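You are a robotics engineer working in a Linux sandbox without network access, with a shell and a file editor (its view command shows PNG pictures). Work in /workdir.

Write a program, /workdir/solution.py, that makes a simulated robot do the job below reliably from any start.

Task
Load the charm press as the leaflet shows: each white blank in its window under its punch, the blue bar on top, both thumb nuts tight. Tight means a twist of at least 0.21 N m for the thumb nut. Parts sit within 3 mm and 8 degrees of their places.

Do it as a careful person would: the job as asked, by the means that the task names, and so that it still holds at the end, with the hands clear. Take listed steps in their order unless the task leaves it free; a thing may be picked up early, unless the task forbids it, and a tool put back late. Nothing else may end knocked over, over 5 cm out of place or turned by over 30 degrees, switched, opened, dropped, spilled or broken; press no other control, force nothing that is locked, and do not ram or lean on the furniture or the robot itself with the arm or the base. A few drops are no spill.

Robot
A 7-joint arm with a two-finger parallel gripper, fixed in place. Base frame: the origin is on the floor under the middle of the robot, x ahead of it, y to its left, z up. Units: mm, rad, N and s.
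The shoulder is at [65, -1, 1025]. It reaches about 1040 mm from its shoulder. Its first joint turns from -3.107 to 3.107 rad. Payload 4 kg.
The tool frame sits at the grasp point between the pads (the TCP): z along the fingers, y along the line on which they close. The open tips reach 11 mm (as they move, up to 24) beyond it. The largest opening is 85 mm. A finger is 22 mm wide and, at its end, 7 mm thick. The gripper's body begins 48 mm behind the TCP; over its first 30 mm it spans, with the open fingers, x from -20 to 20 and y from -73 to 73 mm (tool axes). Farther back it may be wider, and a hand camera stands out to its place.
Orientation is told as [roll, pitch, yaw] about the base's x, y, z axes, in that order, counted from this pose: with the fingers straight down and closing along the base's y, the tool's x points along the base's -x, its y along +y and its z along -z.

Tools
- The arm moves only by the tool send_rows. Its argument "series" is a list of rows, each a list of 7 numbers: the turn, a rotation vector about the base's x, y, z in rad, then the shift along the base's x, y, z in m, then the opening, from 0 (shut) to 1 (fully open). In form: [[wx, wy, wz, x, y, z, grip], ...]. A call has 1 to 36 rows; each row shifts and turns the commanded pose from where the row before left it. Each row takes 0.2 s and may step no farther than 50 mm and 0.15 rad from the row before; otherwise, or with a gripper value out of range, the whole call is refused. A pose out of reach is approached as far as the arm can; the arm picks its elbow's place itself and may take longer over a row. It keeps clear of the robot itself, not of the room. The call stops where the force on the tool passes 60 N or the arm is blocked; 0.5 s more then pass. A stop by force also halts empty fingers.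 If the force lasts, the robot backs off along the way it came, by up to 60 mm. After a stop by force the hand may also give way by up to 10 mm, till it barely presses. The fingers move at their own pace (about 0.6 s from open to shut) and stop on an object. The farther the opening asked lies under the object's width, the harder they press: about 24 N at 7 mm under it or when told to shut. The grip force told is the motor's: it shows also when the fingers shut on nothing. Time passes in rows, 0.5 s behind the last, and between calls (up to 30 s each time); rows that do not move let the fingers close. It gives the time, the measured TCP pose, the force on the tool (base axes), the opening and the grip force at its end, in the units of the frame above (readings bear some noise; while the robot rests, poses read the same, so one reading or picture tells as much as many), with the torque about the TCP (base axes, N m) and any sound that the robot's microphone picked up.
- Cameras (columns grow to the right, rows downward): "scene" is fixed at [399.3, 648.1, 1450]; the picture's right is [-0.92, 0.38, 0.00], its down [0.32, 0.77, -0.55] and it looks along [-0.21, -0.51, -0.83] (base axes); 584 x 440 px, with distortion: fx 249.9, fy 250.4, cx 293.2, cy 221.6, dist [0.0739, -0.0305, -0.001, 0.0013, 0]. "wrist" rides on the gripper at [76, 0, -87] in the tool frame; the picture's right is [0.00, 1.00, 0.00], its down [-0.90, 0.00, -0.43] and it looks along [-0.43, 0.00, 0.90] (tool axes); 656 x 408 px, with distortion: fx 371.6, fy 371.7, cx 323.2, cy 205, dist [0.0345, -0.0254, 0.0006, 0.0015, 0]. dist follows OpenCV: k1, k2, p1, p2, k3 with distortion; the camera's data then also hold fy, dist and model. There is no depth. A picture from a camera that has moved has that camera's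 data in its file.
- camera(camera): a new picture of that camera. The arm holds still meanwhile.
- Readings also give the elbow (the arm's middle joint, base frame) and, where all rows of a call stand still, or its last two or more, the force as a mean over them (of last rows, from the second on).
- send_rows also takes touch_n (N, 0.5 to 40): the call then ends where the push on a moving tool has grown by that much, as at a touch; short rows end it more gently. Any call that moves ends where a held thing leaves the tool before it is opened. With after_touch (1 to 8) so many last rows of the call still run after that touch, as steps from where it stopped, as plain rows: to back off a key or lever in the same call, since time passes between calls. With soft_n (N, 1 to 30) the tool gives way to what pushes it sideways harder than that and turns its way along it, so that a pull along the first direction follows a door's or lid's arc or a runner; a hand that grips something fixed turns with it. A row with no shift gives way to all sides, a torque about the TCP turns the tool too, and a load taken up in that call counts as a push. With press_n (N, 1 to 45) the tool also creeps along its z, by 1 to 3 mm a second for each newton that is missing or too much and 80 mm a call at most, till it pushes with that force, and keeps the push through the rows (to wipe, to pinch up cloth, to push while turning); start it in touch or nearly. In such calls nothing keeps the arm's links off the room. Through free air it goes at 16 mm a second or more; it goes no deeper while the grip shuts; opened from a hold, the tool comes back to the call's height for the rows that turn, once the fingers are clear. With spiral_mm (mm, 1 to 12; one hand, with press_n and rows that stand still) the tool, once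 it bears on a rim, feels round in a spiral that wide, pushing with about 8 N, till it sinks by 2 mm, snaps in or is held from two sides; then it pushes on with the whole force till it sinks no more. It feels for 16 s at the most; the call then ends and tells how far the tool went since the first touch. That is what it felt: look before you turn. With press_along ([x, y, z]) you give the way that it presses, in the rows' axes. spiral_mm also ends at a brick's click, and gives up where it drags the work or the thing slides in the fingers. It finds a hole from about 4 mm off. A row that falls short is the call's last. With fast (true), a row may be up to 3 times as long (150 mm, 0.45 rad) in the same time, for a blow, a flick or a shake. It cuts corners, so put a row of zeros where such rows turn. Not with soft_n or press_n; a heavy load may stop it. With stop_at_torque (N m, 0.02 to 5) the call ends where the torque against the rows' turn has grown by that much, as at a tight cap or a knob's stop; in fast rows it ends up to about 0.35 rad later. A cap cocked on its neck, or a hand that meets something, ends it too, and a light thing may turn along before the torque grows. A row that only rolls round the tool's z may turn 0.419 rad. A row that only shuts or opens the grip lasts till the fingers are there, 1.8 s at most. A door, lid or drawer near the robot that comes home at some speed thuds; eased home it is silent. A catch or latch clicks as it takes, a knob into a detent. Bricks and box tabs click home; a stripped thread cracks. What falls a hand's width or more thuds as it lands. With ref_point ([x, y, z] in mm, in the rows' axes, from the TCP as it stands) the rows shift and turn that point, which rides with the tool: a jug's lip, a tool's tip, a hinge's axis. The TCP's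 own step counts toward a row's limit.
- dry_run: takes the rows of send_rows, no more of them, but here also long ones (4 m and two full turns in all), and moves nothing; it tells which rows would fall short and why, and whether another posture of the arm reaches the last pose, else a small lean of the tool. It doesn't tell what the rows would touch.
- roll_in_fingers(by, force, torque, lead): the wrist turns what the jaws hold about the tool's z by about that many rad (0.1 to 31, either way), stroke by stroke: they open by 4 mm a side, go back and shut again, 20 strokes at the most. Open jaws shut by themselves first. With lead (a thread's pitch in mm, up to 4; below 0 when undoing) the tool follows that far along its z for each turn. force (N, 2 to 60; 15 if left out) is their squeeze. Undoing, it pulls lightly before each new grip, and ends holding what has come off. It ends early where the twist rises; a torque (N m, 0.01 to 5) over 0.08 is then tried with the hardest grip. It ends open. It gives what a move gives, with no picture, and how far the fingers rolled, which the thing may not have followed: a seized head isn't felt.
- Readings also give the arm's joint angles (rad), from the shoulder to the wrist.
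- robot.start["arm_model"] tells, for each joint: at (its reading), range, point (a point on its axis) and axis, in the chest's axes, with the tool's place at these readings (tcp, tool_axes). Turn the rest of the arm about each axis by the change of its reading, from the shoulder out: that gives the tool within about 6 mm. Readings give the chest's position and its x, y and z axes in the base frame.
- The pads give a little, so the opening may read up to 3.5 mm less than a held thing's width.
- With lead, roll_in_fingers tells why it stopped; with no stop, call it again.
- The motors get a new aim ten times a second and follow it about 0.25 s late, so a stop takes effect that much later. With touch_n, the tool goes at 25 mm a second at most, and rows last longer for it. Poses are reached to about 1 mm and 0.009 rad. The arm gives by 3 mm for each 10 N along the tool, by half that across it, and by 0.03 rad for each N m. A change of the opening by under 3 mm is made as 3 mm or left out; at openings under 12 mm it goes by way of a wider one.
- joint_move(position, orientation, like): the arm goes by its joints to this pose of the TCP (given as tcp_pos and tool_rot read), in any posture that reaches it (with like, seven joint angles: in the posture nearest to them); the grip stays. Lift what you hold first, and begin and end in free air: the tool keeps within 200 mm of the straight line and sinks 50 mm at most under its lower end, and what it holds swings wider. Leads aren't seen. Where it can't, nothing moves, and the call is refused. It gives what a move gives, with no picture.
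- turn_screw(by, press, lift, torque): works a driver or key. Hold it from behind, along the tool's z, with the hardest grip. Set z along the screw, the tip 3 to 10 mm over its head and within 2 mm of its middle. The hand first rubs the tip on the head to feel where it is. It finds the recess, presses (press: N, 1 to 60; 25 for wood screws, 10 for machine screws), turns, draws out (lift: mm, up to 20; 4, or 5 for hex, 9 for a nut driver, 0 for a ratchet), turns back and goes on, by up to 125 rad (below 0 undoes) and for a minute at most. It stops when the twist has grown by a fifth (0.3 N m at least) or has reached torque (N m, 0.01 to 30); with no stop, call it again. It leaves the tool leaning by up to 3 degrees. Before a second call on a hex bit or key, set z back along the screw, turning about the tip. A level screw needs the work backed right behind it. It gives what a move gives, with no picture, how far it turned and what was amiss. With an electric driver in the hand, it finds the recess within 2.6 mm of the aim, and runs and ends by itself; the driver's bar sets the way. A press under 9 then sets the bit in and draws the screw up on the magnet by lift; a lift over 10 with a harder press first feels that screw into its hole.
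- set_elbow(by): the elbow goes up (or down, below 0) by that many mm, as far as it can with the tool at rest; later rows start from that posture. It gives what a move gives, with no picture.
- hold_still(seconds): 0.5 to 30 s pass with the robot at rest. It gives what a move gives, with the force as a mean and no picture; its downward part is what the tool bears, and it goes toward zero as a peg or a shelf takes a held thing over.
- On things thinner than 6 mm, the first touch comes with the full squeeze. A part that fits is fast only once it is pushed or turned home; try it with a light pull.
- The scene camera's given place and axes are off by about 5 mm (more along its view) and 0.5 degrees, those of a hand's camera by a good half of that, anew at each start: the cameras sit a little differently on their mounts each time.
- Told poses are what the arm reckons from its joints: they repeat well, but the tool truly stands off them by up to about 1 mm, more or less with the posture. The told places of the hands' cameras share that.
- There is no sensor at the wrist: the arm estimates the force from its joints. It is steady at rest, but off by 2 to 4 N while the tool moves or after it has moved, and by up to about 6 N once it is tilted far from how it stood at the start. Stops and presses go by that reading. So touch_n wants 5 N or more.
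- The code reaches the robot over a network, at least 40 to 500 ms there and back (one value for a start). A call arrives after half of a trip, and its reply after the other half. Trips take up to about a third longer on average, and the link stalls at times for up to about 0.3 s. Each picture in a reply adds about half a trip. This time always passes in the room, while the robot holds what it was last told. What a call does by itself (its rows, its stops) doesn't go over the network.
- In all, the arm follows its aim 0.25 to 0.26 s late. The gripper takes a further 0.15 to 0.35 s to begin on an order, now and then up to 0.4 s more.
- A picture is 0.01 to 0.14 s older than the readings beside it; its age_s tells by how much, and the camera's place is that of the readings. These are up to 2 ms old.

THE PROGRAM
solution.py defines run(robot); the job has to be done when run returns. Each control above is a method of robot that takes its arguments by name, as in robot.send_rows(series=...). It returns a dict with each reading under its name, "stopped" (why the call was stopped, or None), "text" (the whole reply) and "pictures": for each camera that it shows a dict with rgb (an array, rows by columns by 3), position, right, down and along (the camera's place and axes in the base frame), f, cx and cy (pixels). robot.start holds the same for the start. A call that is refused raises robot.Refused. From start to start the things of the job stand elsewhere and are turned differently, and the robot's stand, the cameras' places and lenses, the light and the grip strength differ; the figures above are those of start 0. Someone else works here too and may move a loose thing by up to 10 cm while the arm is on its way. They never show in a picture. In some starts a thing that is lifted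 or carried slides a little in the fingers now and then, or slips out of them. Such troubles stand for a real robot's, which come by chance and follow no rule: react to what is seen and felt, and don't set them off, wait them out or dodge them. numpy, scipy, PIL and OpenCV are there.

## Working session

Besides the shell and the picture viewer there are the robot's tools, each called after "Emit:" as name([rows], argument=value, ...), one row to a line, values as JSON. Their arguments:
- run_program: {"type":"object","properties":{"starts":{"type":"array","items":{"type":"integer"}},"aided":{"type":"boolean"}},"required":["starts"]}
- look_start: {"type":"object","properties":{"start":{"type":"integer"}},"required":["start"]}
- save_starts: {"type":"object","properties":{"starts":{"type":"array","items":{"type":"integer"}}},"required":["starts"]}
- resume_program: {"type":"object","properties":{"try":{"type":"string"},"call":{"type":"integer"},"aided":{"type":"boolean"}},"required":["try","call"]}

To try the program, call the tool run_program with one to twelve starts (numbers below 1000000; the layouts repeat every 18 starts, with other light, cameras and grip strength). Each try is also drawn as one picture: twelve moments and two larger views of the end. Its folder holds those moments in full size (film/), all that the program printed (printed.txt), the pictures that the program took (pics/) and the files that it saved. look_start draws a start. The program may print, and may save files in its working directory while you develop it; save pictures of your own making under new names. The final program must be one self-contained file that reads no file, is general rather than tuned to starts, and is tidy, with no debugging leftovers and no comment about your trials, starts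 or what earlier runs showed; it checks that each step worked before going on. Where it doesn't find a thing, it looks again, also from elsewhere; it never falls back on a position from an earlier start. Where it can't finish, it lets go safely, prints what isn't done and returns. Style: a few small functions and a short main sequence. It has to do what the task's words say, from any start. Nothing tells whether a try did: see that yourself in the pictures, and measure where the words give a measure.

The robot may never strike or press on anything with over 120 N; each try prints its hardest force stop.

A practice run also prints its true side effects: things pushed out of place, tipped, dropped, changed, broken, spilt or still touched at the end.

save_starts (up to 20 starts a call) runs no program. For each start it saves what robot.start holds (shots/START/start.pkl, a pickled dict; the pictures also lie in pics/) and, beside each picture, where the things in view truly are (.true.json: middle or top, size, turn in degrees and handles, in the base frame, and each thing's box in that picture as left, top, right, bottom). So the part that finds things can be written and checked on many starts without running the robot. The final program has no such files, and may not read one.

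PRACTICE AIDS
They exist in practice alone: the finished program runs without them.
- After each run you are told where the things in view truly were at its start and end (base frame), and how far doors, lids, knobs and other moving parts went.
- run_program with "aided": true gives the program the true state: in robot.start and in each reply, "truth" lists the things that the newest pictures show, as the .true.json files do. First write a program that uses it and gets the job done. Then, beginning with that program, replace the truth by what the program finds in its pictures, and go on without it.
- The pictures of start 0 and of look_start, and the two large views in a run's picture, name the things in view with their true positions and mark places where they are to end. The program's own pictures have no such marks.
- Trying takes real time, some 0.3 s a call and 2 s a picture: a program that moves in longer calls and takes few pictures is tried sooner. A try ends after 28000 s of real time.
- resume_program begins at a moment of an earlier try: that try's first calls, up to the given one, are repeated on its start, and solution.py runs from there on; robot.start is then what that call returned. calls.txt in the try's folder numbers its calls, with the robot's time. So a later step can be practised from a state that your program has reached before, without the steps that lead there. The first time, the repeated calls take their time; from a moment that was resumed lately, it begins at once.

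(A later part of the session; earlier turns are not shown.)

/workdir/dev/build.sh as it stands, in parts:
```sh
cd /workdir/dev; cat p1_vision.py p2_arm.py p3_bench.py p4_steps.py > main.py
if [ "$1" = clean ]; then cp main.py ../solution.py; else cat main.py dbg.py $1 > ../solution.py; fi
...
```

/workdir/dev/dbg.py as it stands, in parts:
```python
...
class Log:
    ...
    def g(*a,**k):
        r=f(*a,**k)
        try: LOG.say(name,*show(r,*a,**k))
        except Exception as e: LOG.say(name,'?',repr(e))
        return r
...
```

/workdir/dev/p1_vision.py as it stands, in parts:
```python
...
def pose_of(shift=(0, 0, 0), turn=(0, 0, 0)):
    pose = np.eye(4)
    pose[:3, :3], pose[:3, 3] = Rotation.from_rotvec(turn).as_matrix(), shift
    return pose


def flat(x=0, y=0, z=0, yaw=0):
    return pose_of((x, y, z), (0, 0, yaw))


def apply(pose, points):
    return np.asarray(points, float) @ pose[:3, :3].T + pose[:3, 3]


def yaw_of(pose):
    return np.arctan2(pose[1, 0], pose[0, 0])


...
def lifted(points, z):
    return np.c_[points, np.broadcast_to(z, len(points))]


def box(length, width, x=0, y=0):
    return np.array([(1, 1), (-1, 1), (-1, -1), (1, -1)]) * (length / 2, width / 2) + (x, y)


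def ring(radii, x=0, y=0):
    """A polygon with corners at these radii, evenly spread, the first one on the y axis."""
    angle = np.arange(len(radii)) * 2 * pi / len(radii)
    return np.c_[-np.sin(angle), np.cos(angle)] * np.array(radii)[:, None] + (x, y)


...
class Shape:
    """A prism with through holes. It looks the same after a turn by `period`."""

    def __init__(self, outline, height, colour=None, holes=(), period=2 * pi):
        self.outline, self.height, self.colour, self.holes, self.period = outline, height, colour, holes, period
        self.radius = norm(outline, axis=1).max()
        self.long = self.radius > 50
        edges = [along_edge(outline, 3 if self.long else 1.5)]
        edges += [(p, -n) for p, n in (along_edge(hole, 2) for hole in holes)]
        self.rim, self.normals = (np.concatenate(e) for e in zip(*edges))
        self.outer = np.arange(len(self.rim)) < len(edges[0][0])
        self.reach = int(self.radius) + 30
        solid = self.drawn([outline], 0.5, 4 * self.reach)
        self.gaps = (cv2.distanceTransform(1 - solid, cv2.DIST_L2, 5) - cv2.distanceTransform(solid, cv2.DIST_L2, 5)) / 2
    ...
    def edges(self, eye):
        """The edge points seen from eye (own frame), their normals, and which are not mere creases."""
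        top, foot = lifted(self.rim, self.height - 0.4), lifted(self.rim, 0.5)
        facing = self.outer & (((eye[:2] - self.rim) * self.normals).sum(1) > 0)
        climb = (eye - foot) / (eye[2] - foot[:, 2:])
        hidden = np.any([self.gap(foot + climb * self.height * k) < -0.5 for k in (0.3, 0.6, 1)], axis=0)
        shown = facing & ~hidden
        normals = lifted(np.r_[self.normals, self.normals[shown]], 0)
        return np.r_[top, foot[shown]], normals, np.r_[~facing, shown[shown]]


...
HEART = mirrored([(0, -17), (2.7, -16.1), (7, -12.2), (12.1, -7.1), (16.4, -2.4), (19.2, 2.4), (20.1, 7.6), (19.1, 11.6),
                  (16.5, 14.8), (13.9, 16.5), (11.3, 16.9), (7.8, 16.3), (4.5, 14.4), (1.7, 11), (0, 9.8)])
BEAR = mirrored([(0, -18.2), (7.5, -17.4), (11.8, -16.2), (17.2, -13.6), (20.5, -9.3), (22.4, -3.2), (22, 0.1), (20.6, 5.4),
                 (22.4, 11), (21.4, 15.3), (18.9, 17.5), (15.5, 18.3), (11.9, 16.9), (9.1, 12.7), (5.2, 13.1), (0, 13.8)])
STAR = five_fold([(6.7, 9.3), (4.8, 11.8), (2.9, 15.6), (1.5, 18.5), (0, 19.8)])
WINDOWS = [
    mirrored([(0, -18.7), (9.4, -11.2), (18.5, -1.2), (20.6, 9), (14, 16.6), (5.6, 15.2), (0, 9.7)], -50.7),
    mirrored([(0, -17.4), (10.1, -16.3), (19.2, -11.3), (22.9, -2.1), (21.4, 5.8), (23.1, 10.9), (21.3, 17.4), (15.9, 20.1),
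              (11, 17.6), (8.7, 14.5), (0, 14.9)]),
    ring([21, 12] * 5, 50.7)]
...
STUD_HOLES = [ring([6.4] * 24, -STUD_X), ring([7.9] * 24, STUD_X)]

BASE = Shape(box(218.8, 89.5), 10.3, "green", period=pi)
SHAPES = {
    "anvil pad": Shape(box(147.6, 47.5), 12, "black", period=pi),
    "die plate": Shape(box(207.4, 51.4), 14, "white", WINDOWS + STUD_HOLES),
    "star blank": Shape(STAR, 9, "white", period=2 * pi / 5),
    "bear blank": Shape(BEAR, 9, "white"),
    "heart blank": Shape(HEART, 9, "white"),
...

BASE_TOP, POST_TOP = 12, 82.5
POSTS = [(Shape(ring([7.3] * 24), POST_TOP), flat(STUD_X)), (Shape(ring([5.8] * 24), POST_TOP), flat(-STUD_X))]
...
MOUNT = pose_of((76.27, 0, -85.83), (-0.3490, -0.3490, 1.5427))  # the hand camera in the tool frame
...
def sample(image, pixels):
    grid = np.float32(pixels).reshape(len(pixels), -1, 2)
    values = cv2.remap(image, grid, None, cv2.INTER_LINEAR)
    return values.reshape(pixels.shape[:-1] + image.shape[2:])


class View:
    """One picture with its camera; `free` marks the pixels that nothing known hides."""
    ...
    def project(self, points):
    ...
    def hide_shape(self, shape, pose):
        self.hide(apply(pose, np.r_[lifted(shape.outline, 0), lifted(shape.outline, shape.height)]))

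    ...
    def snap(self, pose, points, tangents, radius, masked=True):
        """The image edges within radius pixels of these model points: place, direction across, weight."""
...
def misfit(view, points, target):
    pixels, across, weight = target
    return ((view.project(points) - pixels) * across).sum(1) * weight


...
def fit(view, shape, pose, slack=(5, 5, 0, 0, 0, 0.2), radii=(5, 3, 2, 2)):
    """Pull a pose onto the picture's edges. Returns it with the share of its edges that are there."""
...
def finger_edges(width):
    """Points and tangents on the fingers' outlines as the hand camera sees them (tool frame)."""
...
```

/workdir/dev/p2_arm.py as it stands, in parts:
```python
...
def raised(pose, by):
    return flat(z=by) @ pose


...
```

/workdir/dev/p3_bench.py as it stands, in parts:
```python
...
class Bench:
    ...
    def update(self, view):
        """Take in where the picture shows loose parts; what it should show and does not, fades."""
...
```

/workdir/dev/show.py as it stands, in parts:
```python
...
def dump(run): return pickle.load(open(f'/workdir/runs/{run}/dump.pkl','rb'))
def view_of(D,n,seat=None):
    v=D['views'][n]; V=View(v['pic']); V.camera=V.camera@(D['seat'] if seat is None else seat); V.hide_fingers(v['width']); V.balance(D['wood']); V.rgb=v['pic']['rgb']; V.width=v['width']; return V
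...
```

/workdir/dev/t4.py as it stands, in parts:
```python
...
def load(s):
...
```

View /workdir/pics/a.png

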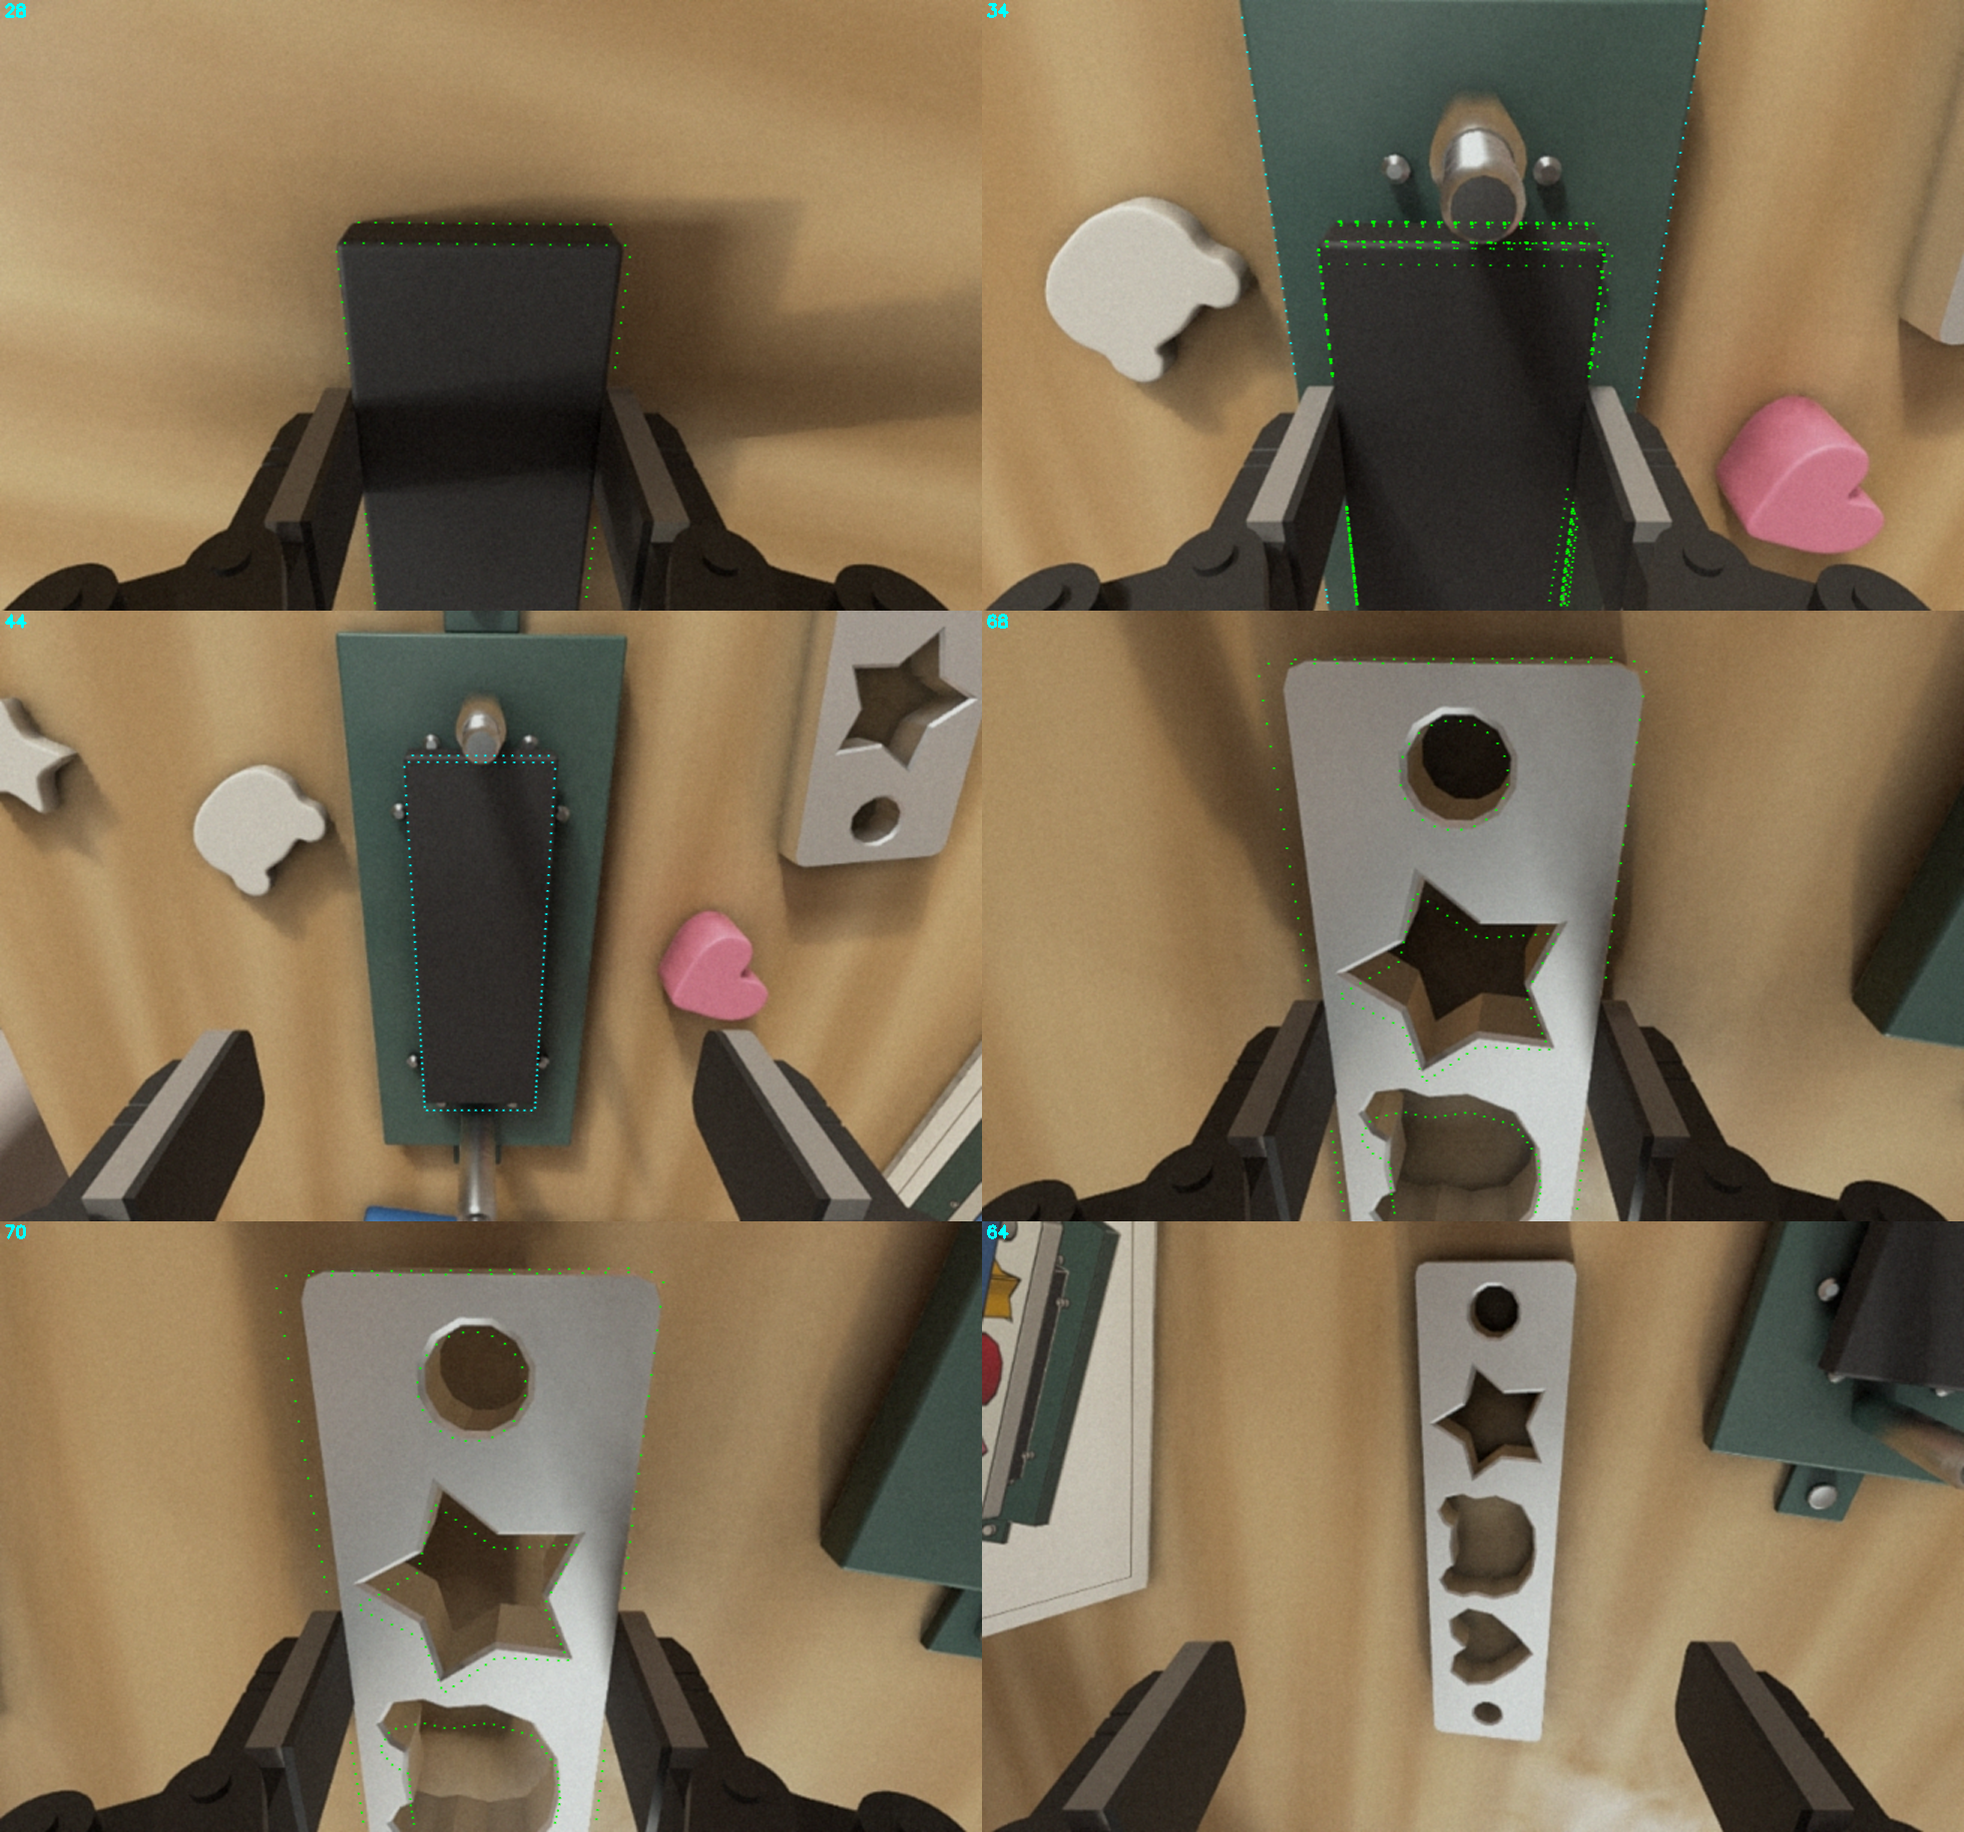

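```bash
cd /workdir/dev; export OMP_NUM_THREADS=1; cat > k2.py <<'E'
import sys
exec(open('/workdir/dev/show.py').read().split("if __name__")[0])
for r in sorted(glob.glob('/workdir/runs/011_*')):
    r=r.split('/')[-1]; D=dump(r); out=[]
    for f in D['fits']:
        if f[1]=='__init__':
            V=view_of(D,f[0]); sh=SHAPES[f[2][0]]
            best=max((fit(V,sh,raised(f[4],dz),(2,2,4,0,0,0.05),(8,5,3,2,2)) for dz in (0,-3)),key=lambda o:o[1])
            out.append('%s%s %.1f(%.2f/%.2f)'%(f[2][0][0],f[2][0].split()[1][:2],best[0][2,3]-f[4][2,3],f[5],best[1]))
    print(r[-2:],'%.1f'%D['seat'][2,3],' '.join(out))
E
python3 k2.py; grep -h -A3 "approach anvil" ../runs/011_start*/log.txt | grep "g=0" | sed 's/.* w //' | tr '\n' ' '
```

```text
18 3.2 apa -2.2(0.64/0.96) dpl -4.7(0.45/0.54) sbl -1.8(0.65/0.79) bbl -0.9(0.73/0.84) hbl -1.2(0.68/0.79) bpu -1.7(0.49/0.86) spu -2.0(0.67/0.92) hpu -1.2(0.54/0.68) cba -0.7(0.75/0.79) tnu -1.4(0.70/0.72) tnu -0.1(0.67/0.66)
19 -2.9 apa -2.4(0.65/0.94) dpl -1.1(0.64/0.76) sbl -2.8(0.51/0.71) bbl -1.2(0.60/0.83) hbl -1.3(0.63/0.73) bpu -2.1(0.55/0.77) spu -2.5(0.54/0.85) hpu -1.1(0.65/0.77) cba 0.2(0.75/0.76) tnu -0.4(0.66/0.67) tnu -0.3(0.64/0.65)
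21 -1.2 apa -1.4(0.68/0.93) dpl 0.5(0.74/0.73) sbl -2.3(0.46/0.63) bbl -0.2(0.69/0.72) hbl -0.2(0.66/0.68) bpu -1.9(0.60/0.49) spu -1.3(0.76/0.83) hpu -1.9(0.47/0.42) cba 0.9(0.74/0.75) tnu -0.7(0.53/0.54) tnu -0.1(0.61/0.61)
22 13.3 apa -2.3(0.65/0.95) dpl -4.3(0.27/0.56) dpl -3.6(0.32/0.56) dpl -4.3(0.26/0.55) dpl -4.4(0.28/0.56) dpl -3.5(0.32/0.53)
23 -1.8 apa -0.6(0.86/0.93) dpl -0.4(0.75/0.79) sbl -1.1(0.58/0.62) bbl -0.6(0.75/0.74) hbl -0.6(0.72/0.75) bpu -1.7(0.53/0.88) spu -1.7(0.74/0.90) hpu 0.1(0.68/0.68) cba 0.2(0.77/0.78) tnu 0.8(0.70/0.70) tnu -2.5(0.70/0.70)
24 -2.6 apa -2.1(0.51/0.85) apa -2.4(0.52/0.85) dpl -0.3(0.72/0.73) sbl -2.6(0.61/0.87) bbl -2.0(0.53/0.86) hbl -1.1(0.72/0.81) bpu -1.2(0.56/0.64) spu -2.7(0.59/0.94) hpu -3.3(0.45/0.74) cba -1.4(0.66/0.77) tnu -0.7(0.64/0.64) tnu -1.5(0.60/0.63) tnu -0.7(0.69/0.69)
25 1.4 apa -1.9(0.60/0.94) dpl -1.3(0.48/0.77) sbl -2.4(0.57/0.76) bbl -1.4(0.69/0.80) hbl -1.7(0.68/0.87) bpu -1.8(0.56/0.77) spu -2.1(0.67/0.95) hpu -0.8(0.81/0.91) cba -0.2(0.85/0.85) tnu -0.7(0.68/0.69) tnu -1.0(0.66/0.66)
26 2.9 apa -1.2(0.71/0.98) dpl -0.9(0.54/0.78) sbl -2.5(0.59/0.80) bbl -0.6(0.75/0.78) hbl -0.9(0.73/0.82) bpu -1.1(0.61/0.69) spu -2.6(0.59/0.91) hpu -0.8(0.70/0.78) cba 0.1(0.74/0.74) tnu -0.1(0.66/0.66) tnu 0.2(0.67/0.66)
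27 2.3 apa -1.5(0.64/0.94) dpl -3.9(0.28/0.63) dpl -3.9(0.28/0.63) dpl -2.9(0.38/0.65) sbl -2.3(0.61/0.80) bbl -1.5(0.67/0.75) hbl -0.5(0.67/0.68) bpu -2.7(0.63/0.63) spu -2.0(0.65/0.88) hpu -0.3(0.74/0.78) cba -0.8(0.64/0.72) tnu -0.8(0.65/0.65) tnu 0.6(0.63/0.62)
28 -3.5 apa -2.8(0.68/0.86) dpl -1.1(0.63/0.77) sbl -2.1(0.73/0.91) bbl -0.9(0.69/0.82) hbl -2.5(0.61/0.93) bpu -1.2(0.70/0.92) spu -1.4(0.78/0.90) hpu -0.9(0.67/0.69) cba 0.5(0.76/0.78) tnu 0.4(0.64/0.65) tnu -0.2(0.58/0.60)
29 1.7 apa -1.7(0.62/0.97) dpl -0.9(0.61/0.67) sbl -2.9(0.50/0.71) bbl -1.3(0.59/0.73) hbl -1.3(0.60/0.76) bpu -1.5(0.58/0.74) spu -2.6(0.61/0.95) hpu -1.6(0.59/0.86) cba -1.2(0.66/0.81) tnu -1.3(0.67/0.68) tnu -0.6(0.69/0.69)
31 -1.2 apa -2.7(0.63/0.97) dpl -3.3(0.36/0.74) sbl -2.8(0.53/0.76) bbl -1.2(0.65/0.86) hbl -1.8(0.59/0.81) bpu -2.4(0.51/0.75) spu -2.5(0.63/0.90) hpu -1.8(0.57/0.82) cba -1.3(0.68/0.78) tnu -1.2(0.66/0.67) tnu -3.7(0.57/0.61)
48.0   48.0   0.0   48.0   48.0   48.0   48.0   48.0   48.0   0.0   48.1   48.0   47.9   48.0   48.0   
```

```bash
cd /workdir; ls shots | head -3; ls shots/0 shots/0/pics; python3 -c "
import json
for t in json.load(open('shots/0/pics/000_scene.true.json')): print(t)
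" | cut -c1-260; ls runs/011_start22; cat dev/lib.py | head -30
```

```text
0
1
10
shots/0:
pics
start.pkl

shots/0/pics:
000_scene.json
000_scene.png
000_scene.true.json
000_wrist.json
000_wrist.png
000_wrist.true.json
time_s
things
calls.txt
dump.pkl
film
film.png
log.txt
pics
printed.txt
solution.py
import numpy as np, cv2, pickle, json
from scipy.spatial.transform import Rotation as Rot
from scipy.optimize import least_squares
R0=np.diag([-1.,1,-1])
class View:
    def __init__(s,p,fix=np.zeros(6)):
        s.rgb=p['rgb']; s.p=p
        s.K=np.array([[p['f'],0,p['cx']],[0,p.get('fy',p['f']),p['cy']],[0,0,1]]); s.dist=np.array(p['dist'],float)
        u,_,vt=np.linalg.svd(np.array([p['right'],p['down'],p['along']],float).T)
        s.R0=u@vt; s.t0=np.array(p['position'],float); s.set(fix)
        s.img=cv2.GaussianBlur(s.rgb.astype(np.float32),(0,0),0.6)
    def set(s,fix):
        s.R=s.R0@Rot.from_rotvec(fix[3:6]).as_matrix(); s.t=s.t0+s.R0@fix[:3]; return s
    def proj(s,P):
        c=(np.asarray(P,float)-s.t)@s.R; x=c[...,0]/c[...,2]; y=c[...,1]/c[...,2]; r=x*x+y*y
        k1,k2,p1,p2,k3=s.dist; g=1+k1*r+k2*r*r
        return np.stack([s.K[0,0]*(x*g+2*p1*x*y+p2*(r+2*x*x))+s.K[0,2],s.K[1,1]*(y*g+p1*(r+2*y*y)+2*p2*x*y)+s.K[1,2]],-1)
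    def back(s,uv,z):
        x=cv2.undistortPoints(np.array(uv,float).reshape(-1,1,2),s.K,s.dist).reshape(-1,2)
        r=np.c_[x,np.ones(len(x))]@s.R.T
        return s.t+r*((z-s.t[2])/r[:,2])[:,None]
    def ortho(s,c,yaw,z,w,h,res):
        X,Y=np.meshgrid((np.arange(int(w/res))+.5)*res-w/2,h/2-(np.arange(int(h/res))+.5)*res)
        P=np.stack([c[0]+X*np.cos(yaw)-Y*np.sin(yaw),c[1]+X*np.sin(yaw)+Y*np.cos(yaw),X*0+z],-1)
        uv=s.proj(P).astype(np.float32)
        return cv2.remap(s.rgb,uv[...,0],uv[...,1],cv2.INTER_CUBIC)
def sample(img,uv):
    uv=uv.astype(np.float32); return cv2.remap(img,uv[...,0],uv[...,1],cv2.INTER_LINEAR,borderMode=cv2.BORDER_REPLICATE)
def save(n,im): cv2.imwrite('/workdir/pics/'+n+'.png',np.ascontiguousarray(im[:,:,::-1]))
def resample(poly,step):
```

```bash
cd /workdir; python3 -c "
import json
for t in json.load(open('shots/0/pics/000_scene.true.json'))['things']: print(t)
" | cut -c1-230; cd dev;  export OMP_NUM_THREADS=1; python3 show.py 011_start25 3 2 "(180,60,480,330)" $(python3 - <<'E'
import pickle
D=pickle.load(open('/workdir/runs/011_start25/dump.pkl','rb'))
print(*[f[0] for f in D['fits'] if f[1]=='__init__' and f[2][0] in('star blank','star punch','heart punch','anvil pad')])
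E
)
```

```text
{'name': 'anvil pad', 'centre': [576.0, 518.0, 741.0], 'size': [148.0, 48.0, 12.0], 'yaw': 170.0, 'tilt': 0, 'foot_top_z': [735.0, 747.0], 'box': [170, 350, 237, 390]}
{'name': 'die plate', 'centre': [719.0, 295.0, 742.0], 'size': [208.0, 52.0, 14.0], 'yaw': 98.0, 'tilt': 0, 'foot_top_z': [735.0, 749.0], 'box': [116, 269, 156, 348]}
{'name': 'heart blank', 'centre': [453.0, 486.0, 739.0], 'size': [40.0, 34.0, 9.0], 'yaw': -124.0, 'tilt': 0, 'foot_top_z': [735.0, 744.0], 'box': [242, 325, 256, 342]}
{'name': 'heart punch', 'centre': [574.0, -103.0, 746.0], 'size': [40.0, 34.0, 22.0], 'yaw': 42.0, 'tilt': 0, 'foot_top_z': [735.0, 757.0], 'box': [165, 182, 178, 193]}
{'name': 'bear blank', 'centre': [438.0, 194.0, 739.0], 'size': [45.0, 37.0, 9.0], 'yaw': -77.0, 'tilt': 0, 'foot_top_z': [735.0, 744.0], 'box': [220, 234, 235, 249]}
{'name': 'bear punch', 'centre': [592.0, 11.0, 746.0], 'size': [45.0, 37.0, 22.0], 'yaw': -51.0, 'tilt': 0, 'foot_top_z': [735.0, 757.0], 'box': [160, 205, 178, 219]}
{'name': 'star blank', 'centre': [617.0, 353.0, 739.0], 'size': [38.0, 36.0, 9.0], 'yaw': -57.0, 'tilt': 0, 'foot_top_z': [735.0, 744.0], 'box': [171, 302, 186, 317]}
{'name': 'star punch', 'centre': [460.0, 76.0, 746.0], 'size': [38.0, 36.0, 22.0], 'yaw': -176.0, 'tilt': 0, 'foot_top_z': [735.0, 757.0], 'box': [206, 209, 219, 221]}
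{'name': 'clamp bar', 'centre': [665.0, -38.0, 741.0], 'size': [208.0, 32.0, 12.0], 'yaw': -86.0, 'tilt': 0, 'foot_top_z': [735.0, 747.0], 'box': [136, 186, 157, 234]}
{'name': 'thumb nut', 'centre': [482.0, -37.0, 742.0], 'size': [30.0, 29.0, 14.0], 'yaw': -138.0, 'tilt': 0, 'foot_top_z': [735.0, 749.0], 'box': [195, 189, 205, 197]}
{'name': 'thumb nut', 'centre': [544.0, 139.0, 742.0], 'size': [30.0, 29.0, 14.0], 'yaw': -104.0, 'tilt': 0, 'foot_top_z': [735.0, 749.0], 'box': [185, 233, 196, 243]}
```

View /workdir/pics/a.png

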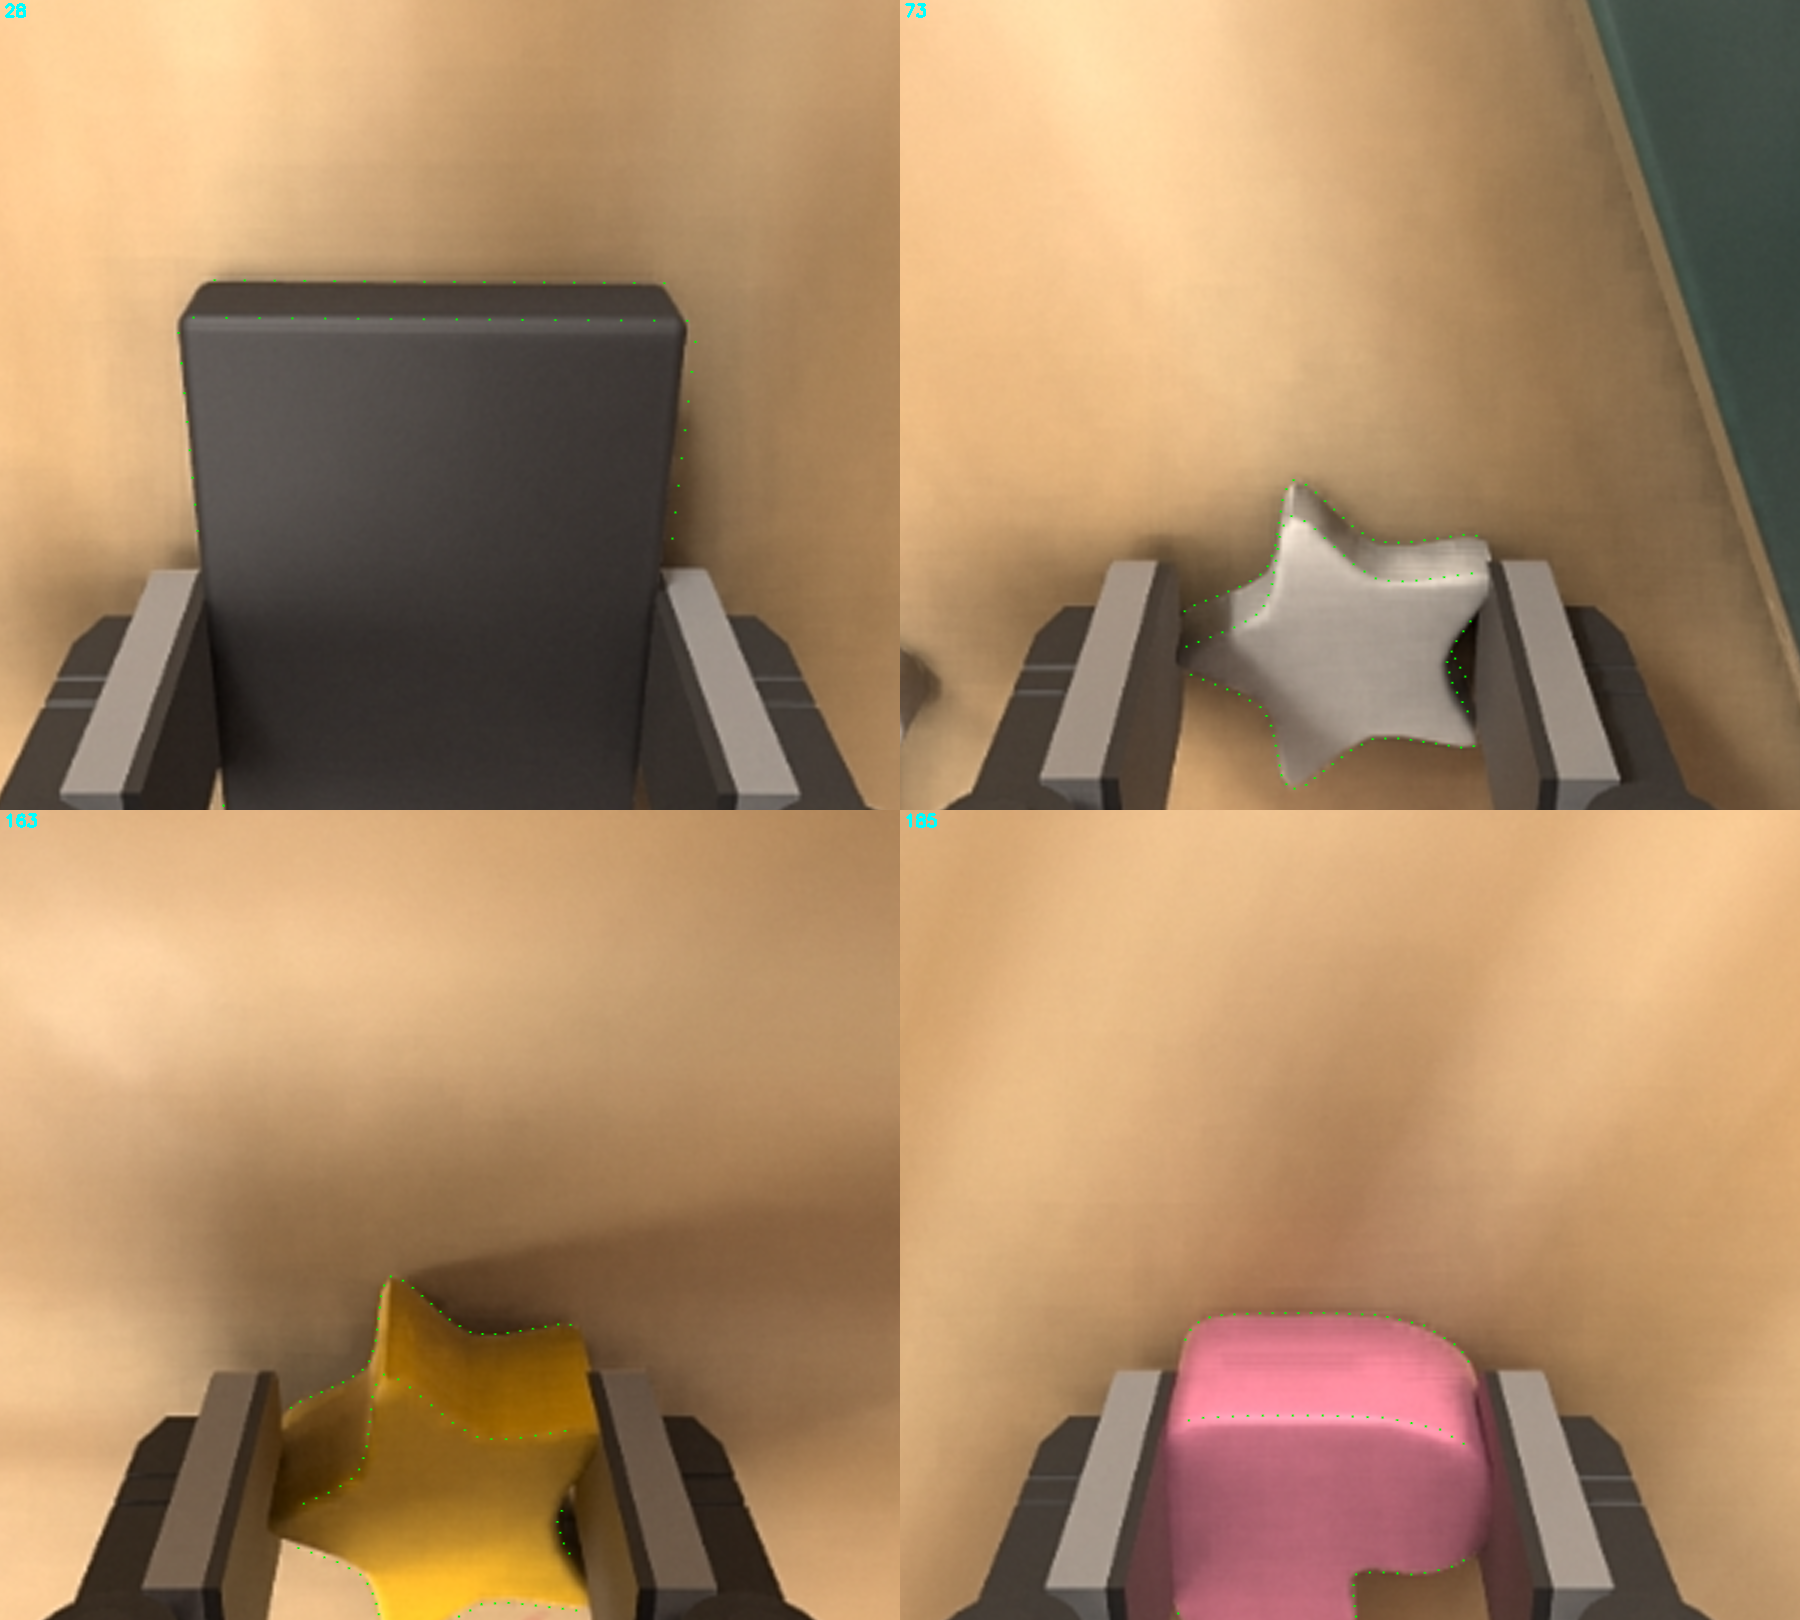

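```bash
cd /workdir/dev; export OMP_NUM_THREADS=1; cp p1_vision.py p1_old.py; python3 - <<'E'
s=open('p1_vision.py').read()
s=s.replace('''    """A prism with through holes. It looks the same after a turn by `period`."""

    def __init__(self, outline, height, colour=None, holes=(), period=2 * pi):
        self.outline, self.height, self.colour, self.holes, self.period = outline, height, colour, holes, period
''','''    """A prism with rounded edges and through holes. It looks the same after a turn by `period`."""

    def __init__(self, outline, height, colour=None, rounding=0.0, holes=(), period=2 * pi):
        self.outline, self.height, self.colour, self.rounding, self.period = outline, height, colour, rounding, period
''')
old=s[s.index("        top, foot = lifted(self.rim, self.height - 0.4)"):s.index("        climb = ")]
s=s.replace(old,'''        away = ((self.rim - eye[:2]) * self.normals).sum(1)
        facing, slant = self.outer & (away < 0), np.arctan2(away, eye[2] - self.height / 2)
        top, foot = (lifted(self.rim - self.normals * (self.rounding * self.outer * (1 - np.cos(angle)))[:, None],
                            z + self.rounding * np.sin(angle) * self.outer)
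                     for angle, z in ((np.where(facing, pi / 4, slant), self.height - np.where(self.outer, self.rounding, 0.4)),
                                      (slant, self.rounding)))
''')
old=s[s.index("BASE = Shape("):s.index("BASE_TOP, POST_TOP")]
s=s.replace(old,'''BASE = Shape(box(220, 90), 12, "green", 2, period=pi)
SHAPES = {
    "anvil pad": Shape(box(148, 48), 12, "black", 1.5, period=pi),
    "die plate": Shape(box(208, 52), 14, "white", 1, WINDOWS + STUD_HOLES),
    "star blank": Shape(STAR, 9, "white", 1, period=2 * pi / 5),
    "bear blank": Shape(BEAR, 9, "white", 1),
    "heart blank": Shape(HEART, 9, "white", 1),
    "star punch": Shape(STAR, 22, "yellow", 1, period=2 * pi / 5),
    "bear punch": Shape(BEAR, 22, "red", 1),
    "heart punch": Shape(HEART, 22, "pink", 1),
    "clamp bar": Shape(box(208, 32), 12, "blue", 1, STUD_HOLES),
    "thumb nut": Shape(ring([14.75] * 36), 14, "brass", 1, [ring([4.2] * 24)], period=pi / 18),
}

''')
open('p1_vision.py','w').write(s)
E
cat p1_vision.py p2_arm.py p3_bench.py p4_steps.py > main.py
cat > b1.py <<'E'
import sys,copy
exec(open('/workdir/dev/show.py').read().split("if __name__")[0])
from scipy.sparse import lil_matrix
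ALL=dict(SHAPES,base=BASE); names=list(ALL)
runs=[r.split('/')[-1] for r in sorted(glob.glob('/workdir/runs/011_*'))]
OBS=[]; RUN=[]
for ri,r in enumerate(runs):
    D=dump(r); RUN.append(dict(seat=D['seat'],press=D['press']))
    ns=sorted(D['views']); cal=[n for n in ns if n>0][:7]
    def add(n,name,pose,kind,hide=()):
        V=view_of(D,n); V.tones=None; V.rgb=None; V.image=V.image
        for sh,p in hide: V.hide_shape(sh,p)
        V.image=np.uint8(np.clip(V.image,0,255).round()); V.free=np.uint8(V.free)
        OBS.append(dict(run=ri,n=n,name=name,pose=pose,kind=kind,V=V))
    for n in cal:
        add(n,'base',D['press'],'cal'); OBS.append(dict(OBS[-1],name='fing'))
    tab=D['press'][2,3]
    for f in D['fits']:
        if f[1]=='__init__' and abs(f[4][2,2])>0.9997 and abs(f[4][2,3]-tab)<1.5 and f[5]>.4:
            p=flat(*f[4][:2,3],tab,yaw_of(f[4])); add(f[0],f[2][0],p,'near')
            prev=max(n for n in ns if n<f[0]); V=view_of(D,prev); q,s=fit(V,ALL[f[2][0]],p)
            if s>.5: add(prev,f[2][0],q,'mid')
        if f[1]=='frame_in' and f[5]>.5:
            held=[(ALL[g[2][0]],g[4]) for g in D['fits'] if g[0]==f[0] and g[1]=='follow']
            done=[g for g in D['fits'] if g[1]=='place' and g[0]<f[0]]
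            top=f[4][2,3]+ALL[f[2][0]].height+3
            add(f[0],f[2][0],f[4],'frame',held+[(sh,D['press']@p) for sh,p in POSTS]+[(ALL[g[2][0]],g[4]) for g in done if g[4][2,3]+ALL[g[2][0]].height>top])
pickle.dump((RUN,[dict(o,V=o['V'].__dict__) for o in OBS]),open('/tmp/obs.pkl','wb')); print(len(OBS))
E
python3 b1.py; free -m | head -2
```

```text
654
               total        used        free      shared  buff/cache   available
Mem:            3984         625        1884          13        1708        3359
```

```bash
cd /workdir/dev; export OMP_NUM_THREADS=1; cat > b2.py <<'E'
import sys,copy
exec(open('/workdir/dev/show.py').read().split("if __name__")[0])
import scipy.sparse as sp, scipy.sparse.linalg as sl
ALL=dict(SHAPES,base=BASE); names=list(ALL)
RUN,OBS=pickle.load(open('/tmp/obs.pkl','rb'))
for o in OBS:
    V=View.__new__(View); V.__dict__.update(o['V']); o['V']=V
opt=dict(a.split('=') for a in sys.argv[1:])
DIL={n:0. for n in names}; FING=np.zeros(5); BIAS=np.zeros(1); DZ=np.zeros(len(RUN))
def edges(sh,eye,dil,r):
    s=copy.copy(sh); s.rounding=r; s.rim=sh.rim+sh.normals*dil*sh.outer[:,None]; return s.edges(eye)
def fing(width,F):
    p,t=finger_edges(width); k=np.tile(np.repeat([0,1,2],8),2); side=np.repeat([-1,1],24)
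    p=p.copy(); p[:,1]+=side*np.where(k==0,F[0],0); p[:,2]+=np.where(k==2,F[1],0)+np.where(k==0,F[3],0); p[:,1]+=side*np.where(k==1,F[2],0); return p,t
nR=len(RUN); oS=10*nR; oF=oS+2*len(names); oB=oF+5; oP=oB+1; N=oP+3*len(OBS)
for it in range(7):
    rad=(4,3,2,2,2,2,2)[it]; rows=[];R=[];J=[]; m=0; stat={}
    for i,o in enumerate(OBS):
        V=copy.copy(o['V']); V.image=np.float32(V.image); V.free=np.float32(V.free); run=RUN[o['run']]; cam=V.camera=V.tool@MOUNT@run['seat']; b=10*o['run']; cols={}
        if o['name']=='fing':
            pts,tan=fing(V.width,FING); pose=V.tool; tg=V.snap(pose,pts,tan,rad,masked=False); sharp=np.ones(len(pts),bool)
        else:
            sh=ALL[o['name']]; pose=raised(run['press'] if o['kind']=='cal' else o['pose'],DZ[o['run']]); eye=apply(inv(pose),cam[:3,3])
            P,nr,sharp=edges(sh,eye,DIL[o['name']],sh.rounding); ok=sample(V.free,V.project(apply(pose,P)))>.99
            if ok.sum()<20: continue
            pts=P[ok]; sharp=sharp[ok]; nr=nr[ok]; tan=np.cross((0,0,1),nr); tg=V.snap(pose,pts,tan,rad)
        lum=np.log(V.image.mean(2)+4); sg=np.tanh(2*(sample(lum,tg[0]+2*tg[1])-sample(lum,tg[0]-2*tg[1])))
        f=lambda W: misfit(V,W,(tg[0],tg[1],1))
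        W=apply(pose,pts); r0=f(W); r=r0-BIAS[0]*sg; cols[oB]=-sg
        for k in range(6):
            d=np.zeros(6); d[k]=1e-2 if k<3 else 1e-4; V.camera=cam@pose_of(d[:3],d[3:]); cols[b+k]=(f(W)-r0)/d[k]
        V.camera=cam
        if o['name']=='fing':
            for k in range(3): cols[oF+k]=(f(apply(pose,fing(V.width,FING+np.eye(5)[k]*.01)[0]))-r0)/.01
        else:
            pb=b+6 if o['kind']=='cal' else oP+3*i
            for k,d in enumerate((flat(.01),flat(0,.01),flat(yaw=1e-4))): cols[pb+k]=(f(apply(pose@d,pts))-r0)/(.01,.01,1e-4)[k]
            cols[b+9]=(f(W+(0,0,.01))-r0)/.01; j=oS+2*names.index(o['name'])
            for k,(dd,dr) in enumerate(((1e-3,0),(0,1e-3))):
                Q=edges(sh,eye,DIL[o['name']]+dd,sh.rounding+dr)[0]
                if len(Q)==len(P): cols[j+k]=(f(apply(pose,Q[ok]))-r0)/1e-3
        w=tg[2]/np.sqrt(1+(r*4/rad/1.3)**2)*np.where(sharp,1,float(opt.get('cw',.3)))*(.4 if o['name']=='fing' else 1)
        stat.setdefault((o['name'],o['kind']),[]).append(np.mean((tg[2]*np.exp(-(r/1.3)**2))[sharp]))
        for c,v in cols.items(): J.append((np.arange(len(r))+m,np.full(len(r),c),v*w))
        R.append(r*w); m+=len(r)
    A=sp.csr_matrix((np.concatenate([j[2] for j in J]),(np.concatenate([j[0] for j in J]),np.concatenate([j[1] for j in J]))),shape=(m,N)); R=np.concatenate(R)
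    pw=np.full(N,1e-2); pv=np.zeros(N); pw[9:oS:10]=float(opt.get('tw',100)); pv[9:oS:10]=DZ
    for n in names:
        j=oS+2*names.index(n); pv[j]=DIL[n]; pw[j]=1e5 if n in opt.get('fix','').replace('_',' ').split(',') else 1
    pw[oB]=float(opt.get('bw',1)); pv[oB]=BIAS[0]
    x=-sl.spsolve((A.T@A+sp.diags(pw)).tocsc(),A.T@R+pw*pv)
    for k,run in enumerate(RUN):
        d=x[10*k:10*k+10]; run['seat']=run['seat']@pose_of(d[:3],d[3:6]); run['press']=run['press']@flat(d[6],d[7],0,d[8]); DZ[k]+=d[9]; run.setdefault('d',np.zeros(6)); run['d']+=d[:6]
    for n in names: j=oS+2*names.index(n); DIL[n]+=x[j]; ALL[n].rounding+=x[j+1]
    FING+=x[oF:oB]; BIAS+=x[oB]
    for i,o in enumerate(OBS): d=x[oP+3*i:oP+3*i+3]; o['pose']=o['pose']@flat(d[0],d[1],0,d[2])
print('bias',BIAS,'fing',FING,'DZ',DZ)
print({n:(round(DIL[n],2),round(ALL[n].rounding,2)) for n in names}.__repr__().replace('np.float64',''))
d=np.array([r['d'] for r in RUN])*[1,1,1,57,57,57]; print('seat change',d.mean(0),d.std(0))
print(' '.join('%s/%s %.2f'%(k[0][:1]+k[0].split()[-1][:2],k[1],np.mean(v)) for k,v in stat.items()))
pickle.dump(RUN,open('/tmp/run.pkl','wb'))
E
time python3 b2.py; python3 b2.py fix=base,anvil_pad,die_plate,clamp_bar
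```

```text
bias [-0.33] fing [-0.06 -2.79 -0.13  0.    0.  ] DZ [-0.14 -0.06 -0.09  0.09 -0.1   0.    0.08  0.    0.08 -0.21 -0.03 -0.09]
{'anvil pad': ((-0.04), (2.04)), 'die plate': ((-0.11), (-0.33)), 'star blank': ((0.08), (0.99)), 'bear blank': ((0.3), (1.13)), 'heart blank': ((0.18), (0.93)), 'star punch': ((0.24), (1.51)), 'bear punch': ((0.15), (1.18)), 'heart punch': ((0.25), (1.03)), 'clamp bar': ((-0.01), (0.73)), 'thumb nut': ((-0.27), (0.37)), 'base': ((0.03), (1.96))}
seat change [-0.06  1.73 -1.48  0.23  0.02 -0.  ] [0.12 0.1  0.41 0.03 0.03 0.02]
bba/cal 0.84 ffi/cal 0.91 apa/near 0.90 apa/mid 0.91 bba/frame 0.89 sbl/near 0.78 sbl/mid 0.86 dpl/frame 0.83 bbl/near 0.81 bbl/mid 0.85 hbl/near 0.80 hbl/mid 0.84 bpu/near 0.75 bpu/mid 0.89 spu/near 0.91 spu/mid 0.93 hpu/near 0.75 hpu/mid 0.87 cba/near 0.77 cba/mid 0.89 tnu/near 0.70 tnu/mid 0.87 dpl/near 0.78 dpl/mid 0.82
bias [-0.35] fing [-0.03 -2.91 -0.15  0.    0.  ] DZ [-0.12 -0.06 -0.1   0.09 -0.11  0.01  0.08  0.01  0.08 -0.21 -0.03 -0.1 ]
{'anvil pad': ((-0.0), (2.22)), 'die plate': ((-0.0), (-0.06)), 'star blank': ((0.1), (1.0)), 'bear blank': ((0.31), (1.15)), 'heart blank': ((0.19), (0.93)), 'star punch': ((0.24), (1.51)), 'bear punch': ((0.16), (1.18)), 'heart punch': ((0.26), (1.04)), 'clamp bar': ((0.0), (0.74)), 'thumb nut': ((-0.26), (0.4)), 'base': ((0.0), (1.84))}
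seat change [-0.05  1.81 -1.5   0.24  0.01 -0.01] [0.13 0.1  0.41 0.03 0.03 0.03]
bba/cal 0.84 ffi/cal 0.91 apa/near 0.90 apa/mid 0.91 bba/frame 0.89 sbl/near 0.78 sbl/mid 0.86 dpl/frame 0.83 bbl/near 0.81 bbl/mid 0.85 hbl/near 0.80 hbl/mid 0.84 bpu/near 0.74 bpu/mid 0.88 spu/near 0.91 spu/mid 0.93 hpu/near 0.75 hpu/mid 0.87 cba/near 0.76 cba/mid 0.89 tnu/near 0.70 tnu/mid 0.87 dpl/near 0.77 dpl/mid 0.83
real	0m32.998s
user	0m32.419s
sys	0m0.470s
```

```bash
cd /workdir/dev; export OMP_NUM_THREADS=1; python3 -c "
import pickle,numpy as np
R=pickle.load(open('/tmp/run.pkl','rb')); e=np.array([r['press'][:2,3] for r in R])-(15,0); e=(e+25)%50-25; print(e.mean(0),e.std(0)); print(np.array([r['seat'][:3,3] for r in R]).mean(0), np.median([r['seat'][:3,3] for r in R],0))"; python3 b2.py fix=base,anvil_pad,die_plate,clamp_bar bw=1e7;  python3 -c "
import pickle,numpy as np
R=pickle.load(open('/tmp/run.pkl','rb')); e=np.array([r['press'][:2,3] for r in R])-(15,0); e=(e+25)%50-25; print(e.mean(0),e.std(0))"; python3 b2.py  bw=1e7
```

```text
[-1.52481019 -0.65817469] [0.83099414 0.49847368]
[ 1.53484046 -0.18133421 -0.5324504 ] [ 1.11862375 -0.26442097 -1.27490594]
bias [-0.] fing [-0.22 -2.73 -0.3   0.    0.  ] DZ [-0.08 -0.02 -0.09  0.06 -0.12  0.04  0.11 -0.02  0.1  -0.2   0.02 -0.05]
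{'anvil pad': ((0.0), (1.84)), 'die plate': ((-0.01), (0.5)), 'star blank': ((-0.08), (0.82)), 'bear blank': ((0.09), (0.94)), 'heart blank': ((-0.02), (0.7)), 'star punch': ((0.08), (1.19)), 'bear punch': ((0.14), (1.14)), 'heart punch': ((0.1), (0.84)), 'clamp bar': ((-0.0), (1.31)), 'thumb nut': ((-0.42), (0.3)), 'base': ((0.0), (1.78))}
seat change [-0.03  1.85 -1.3   0.26  0.01 -0.  ] [0.12 0.11 0.4  0.03 0.03 0.02]
bba/cal 0.82 ffi/cal 0.92 apa/near 0.91 apa/mid 0.91 bba/frame 0.89 sbl/near 0.77 sbl/mid 0.85 dpl/frame 0.80 bbl/near 0.81 bbl/mid 0.85 hbl/near 0.80 hbl/mid 0.82 bpu/near 0.75 bpu/mid 0.89 spu/near 0.91 spu/mid 0.94 hpu/near 0.75 hpu/mid 0.87 cba/near 0.77 cba/mid 0.87 tnu/near 0.67 tnu/mid 0.90 dpl/near 0.71 dpl/mid 0.78
[-1.59160102 -0.58960403] [0.8401595  0.49116992]
bias [-0.] fing [-0.29 -2.41 -0.24  0.    0.  ] DZ [-0.11 -0.   -0.07  0.08 -0.11  0.04  0.13 -0.    0.12 -0.2   0.03 -0.05]
{'anvil pad': ((0.11), (2.49)), 'die plate': ((-0.29), (-0.28)), 'star blank': ((-0.09), (0.83)), 'bear blank': ((0.08), (0.96)), 'heart blank': ((-0.02), (0.73)), 'star punch': ((0.07), (1.23)), 'bear punch': ((0.13), (1.18)), 'heart punch': ((0.1), (0.89)), 'clamp bar': ((-0.11), (0.64)), 'thumb nut': ((-0.43), (0.28)), 'base': ((0.08), (2.22))}
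seat change [-0.06  1.6  -1.22  0.22  0.02 -0.  ] [0.11 0.11 0.39 0.03 0.03 0.02]
bba/cal 0.82 ffi/cal 0.91 apa/near 0.91 apa/mid 0.91 bba/frame 0.89 sbl/near 0.77 sbl/mid 0.85 dpl/frame 0.79 bbl/near 0.81 bbl/mid 0.85 hbl/near 0.81 hbl/mid 0.82 bpu/near 0.76 bpu/mid 0.89 spu/near 0.91 spu/mid 0.94 hpu/near 0.76 hpu/mid 0.88 cba/near 0.78 cba/mid 0.87 tnu/near 0.67 tnu/mid 0.90 dpl/near 0.74 dpl/mid 0.79
```

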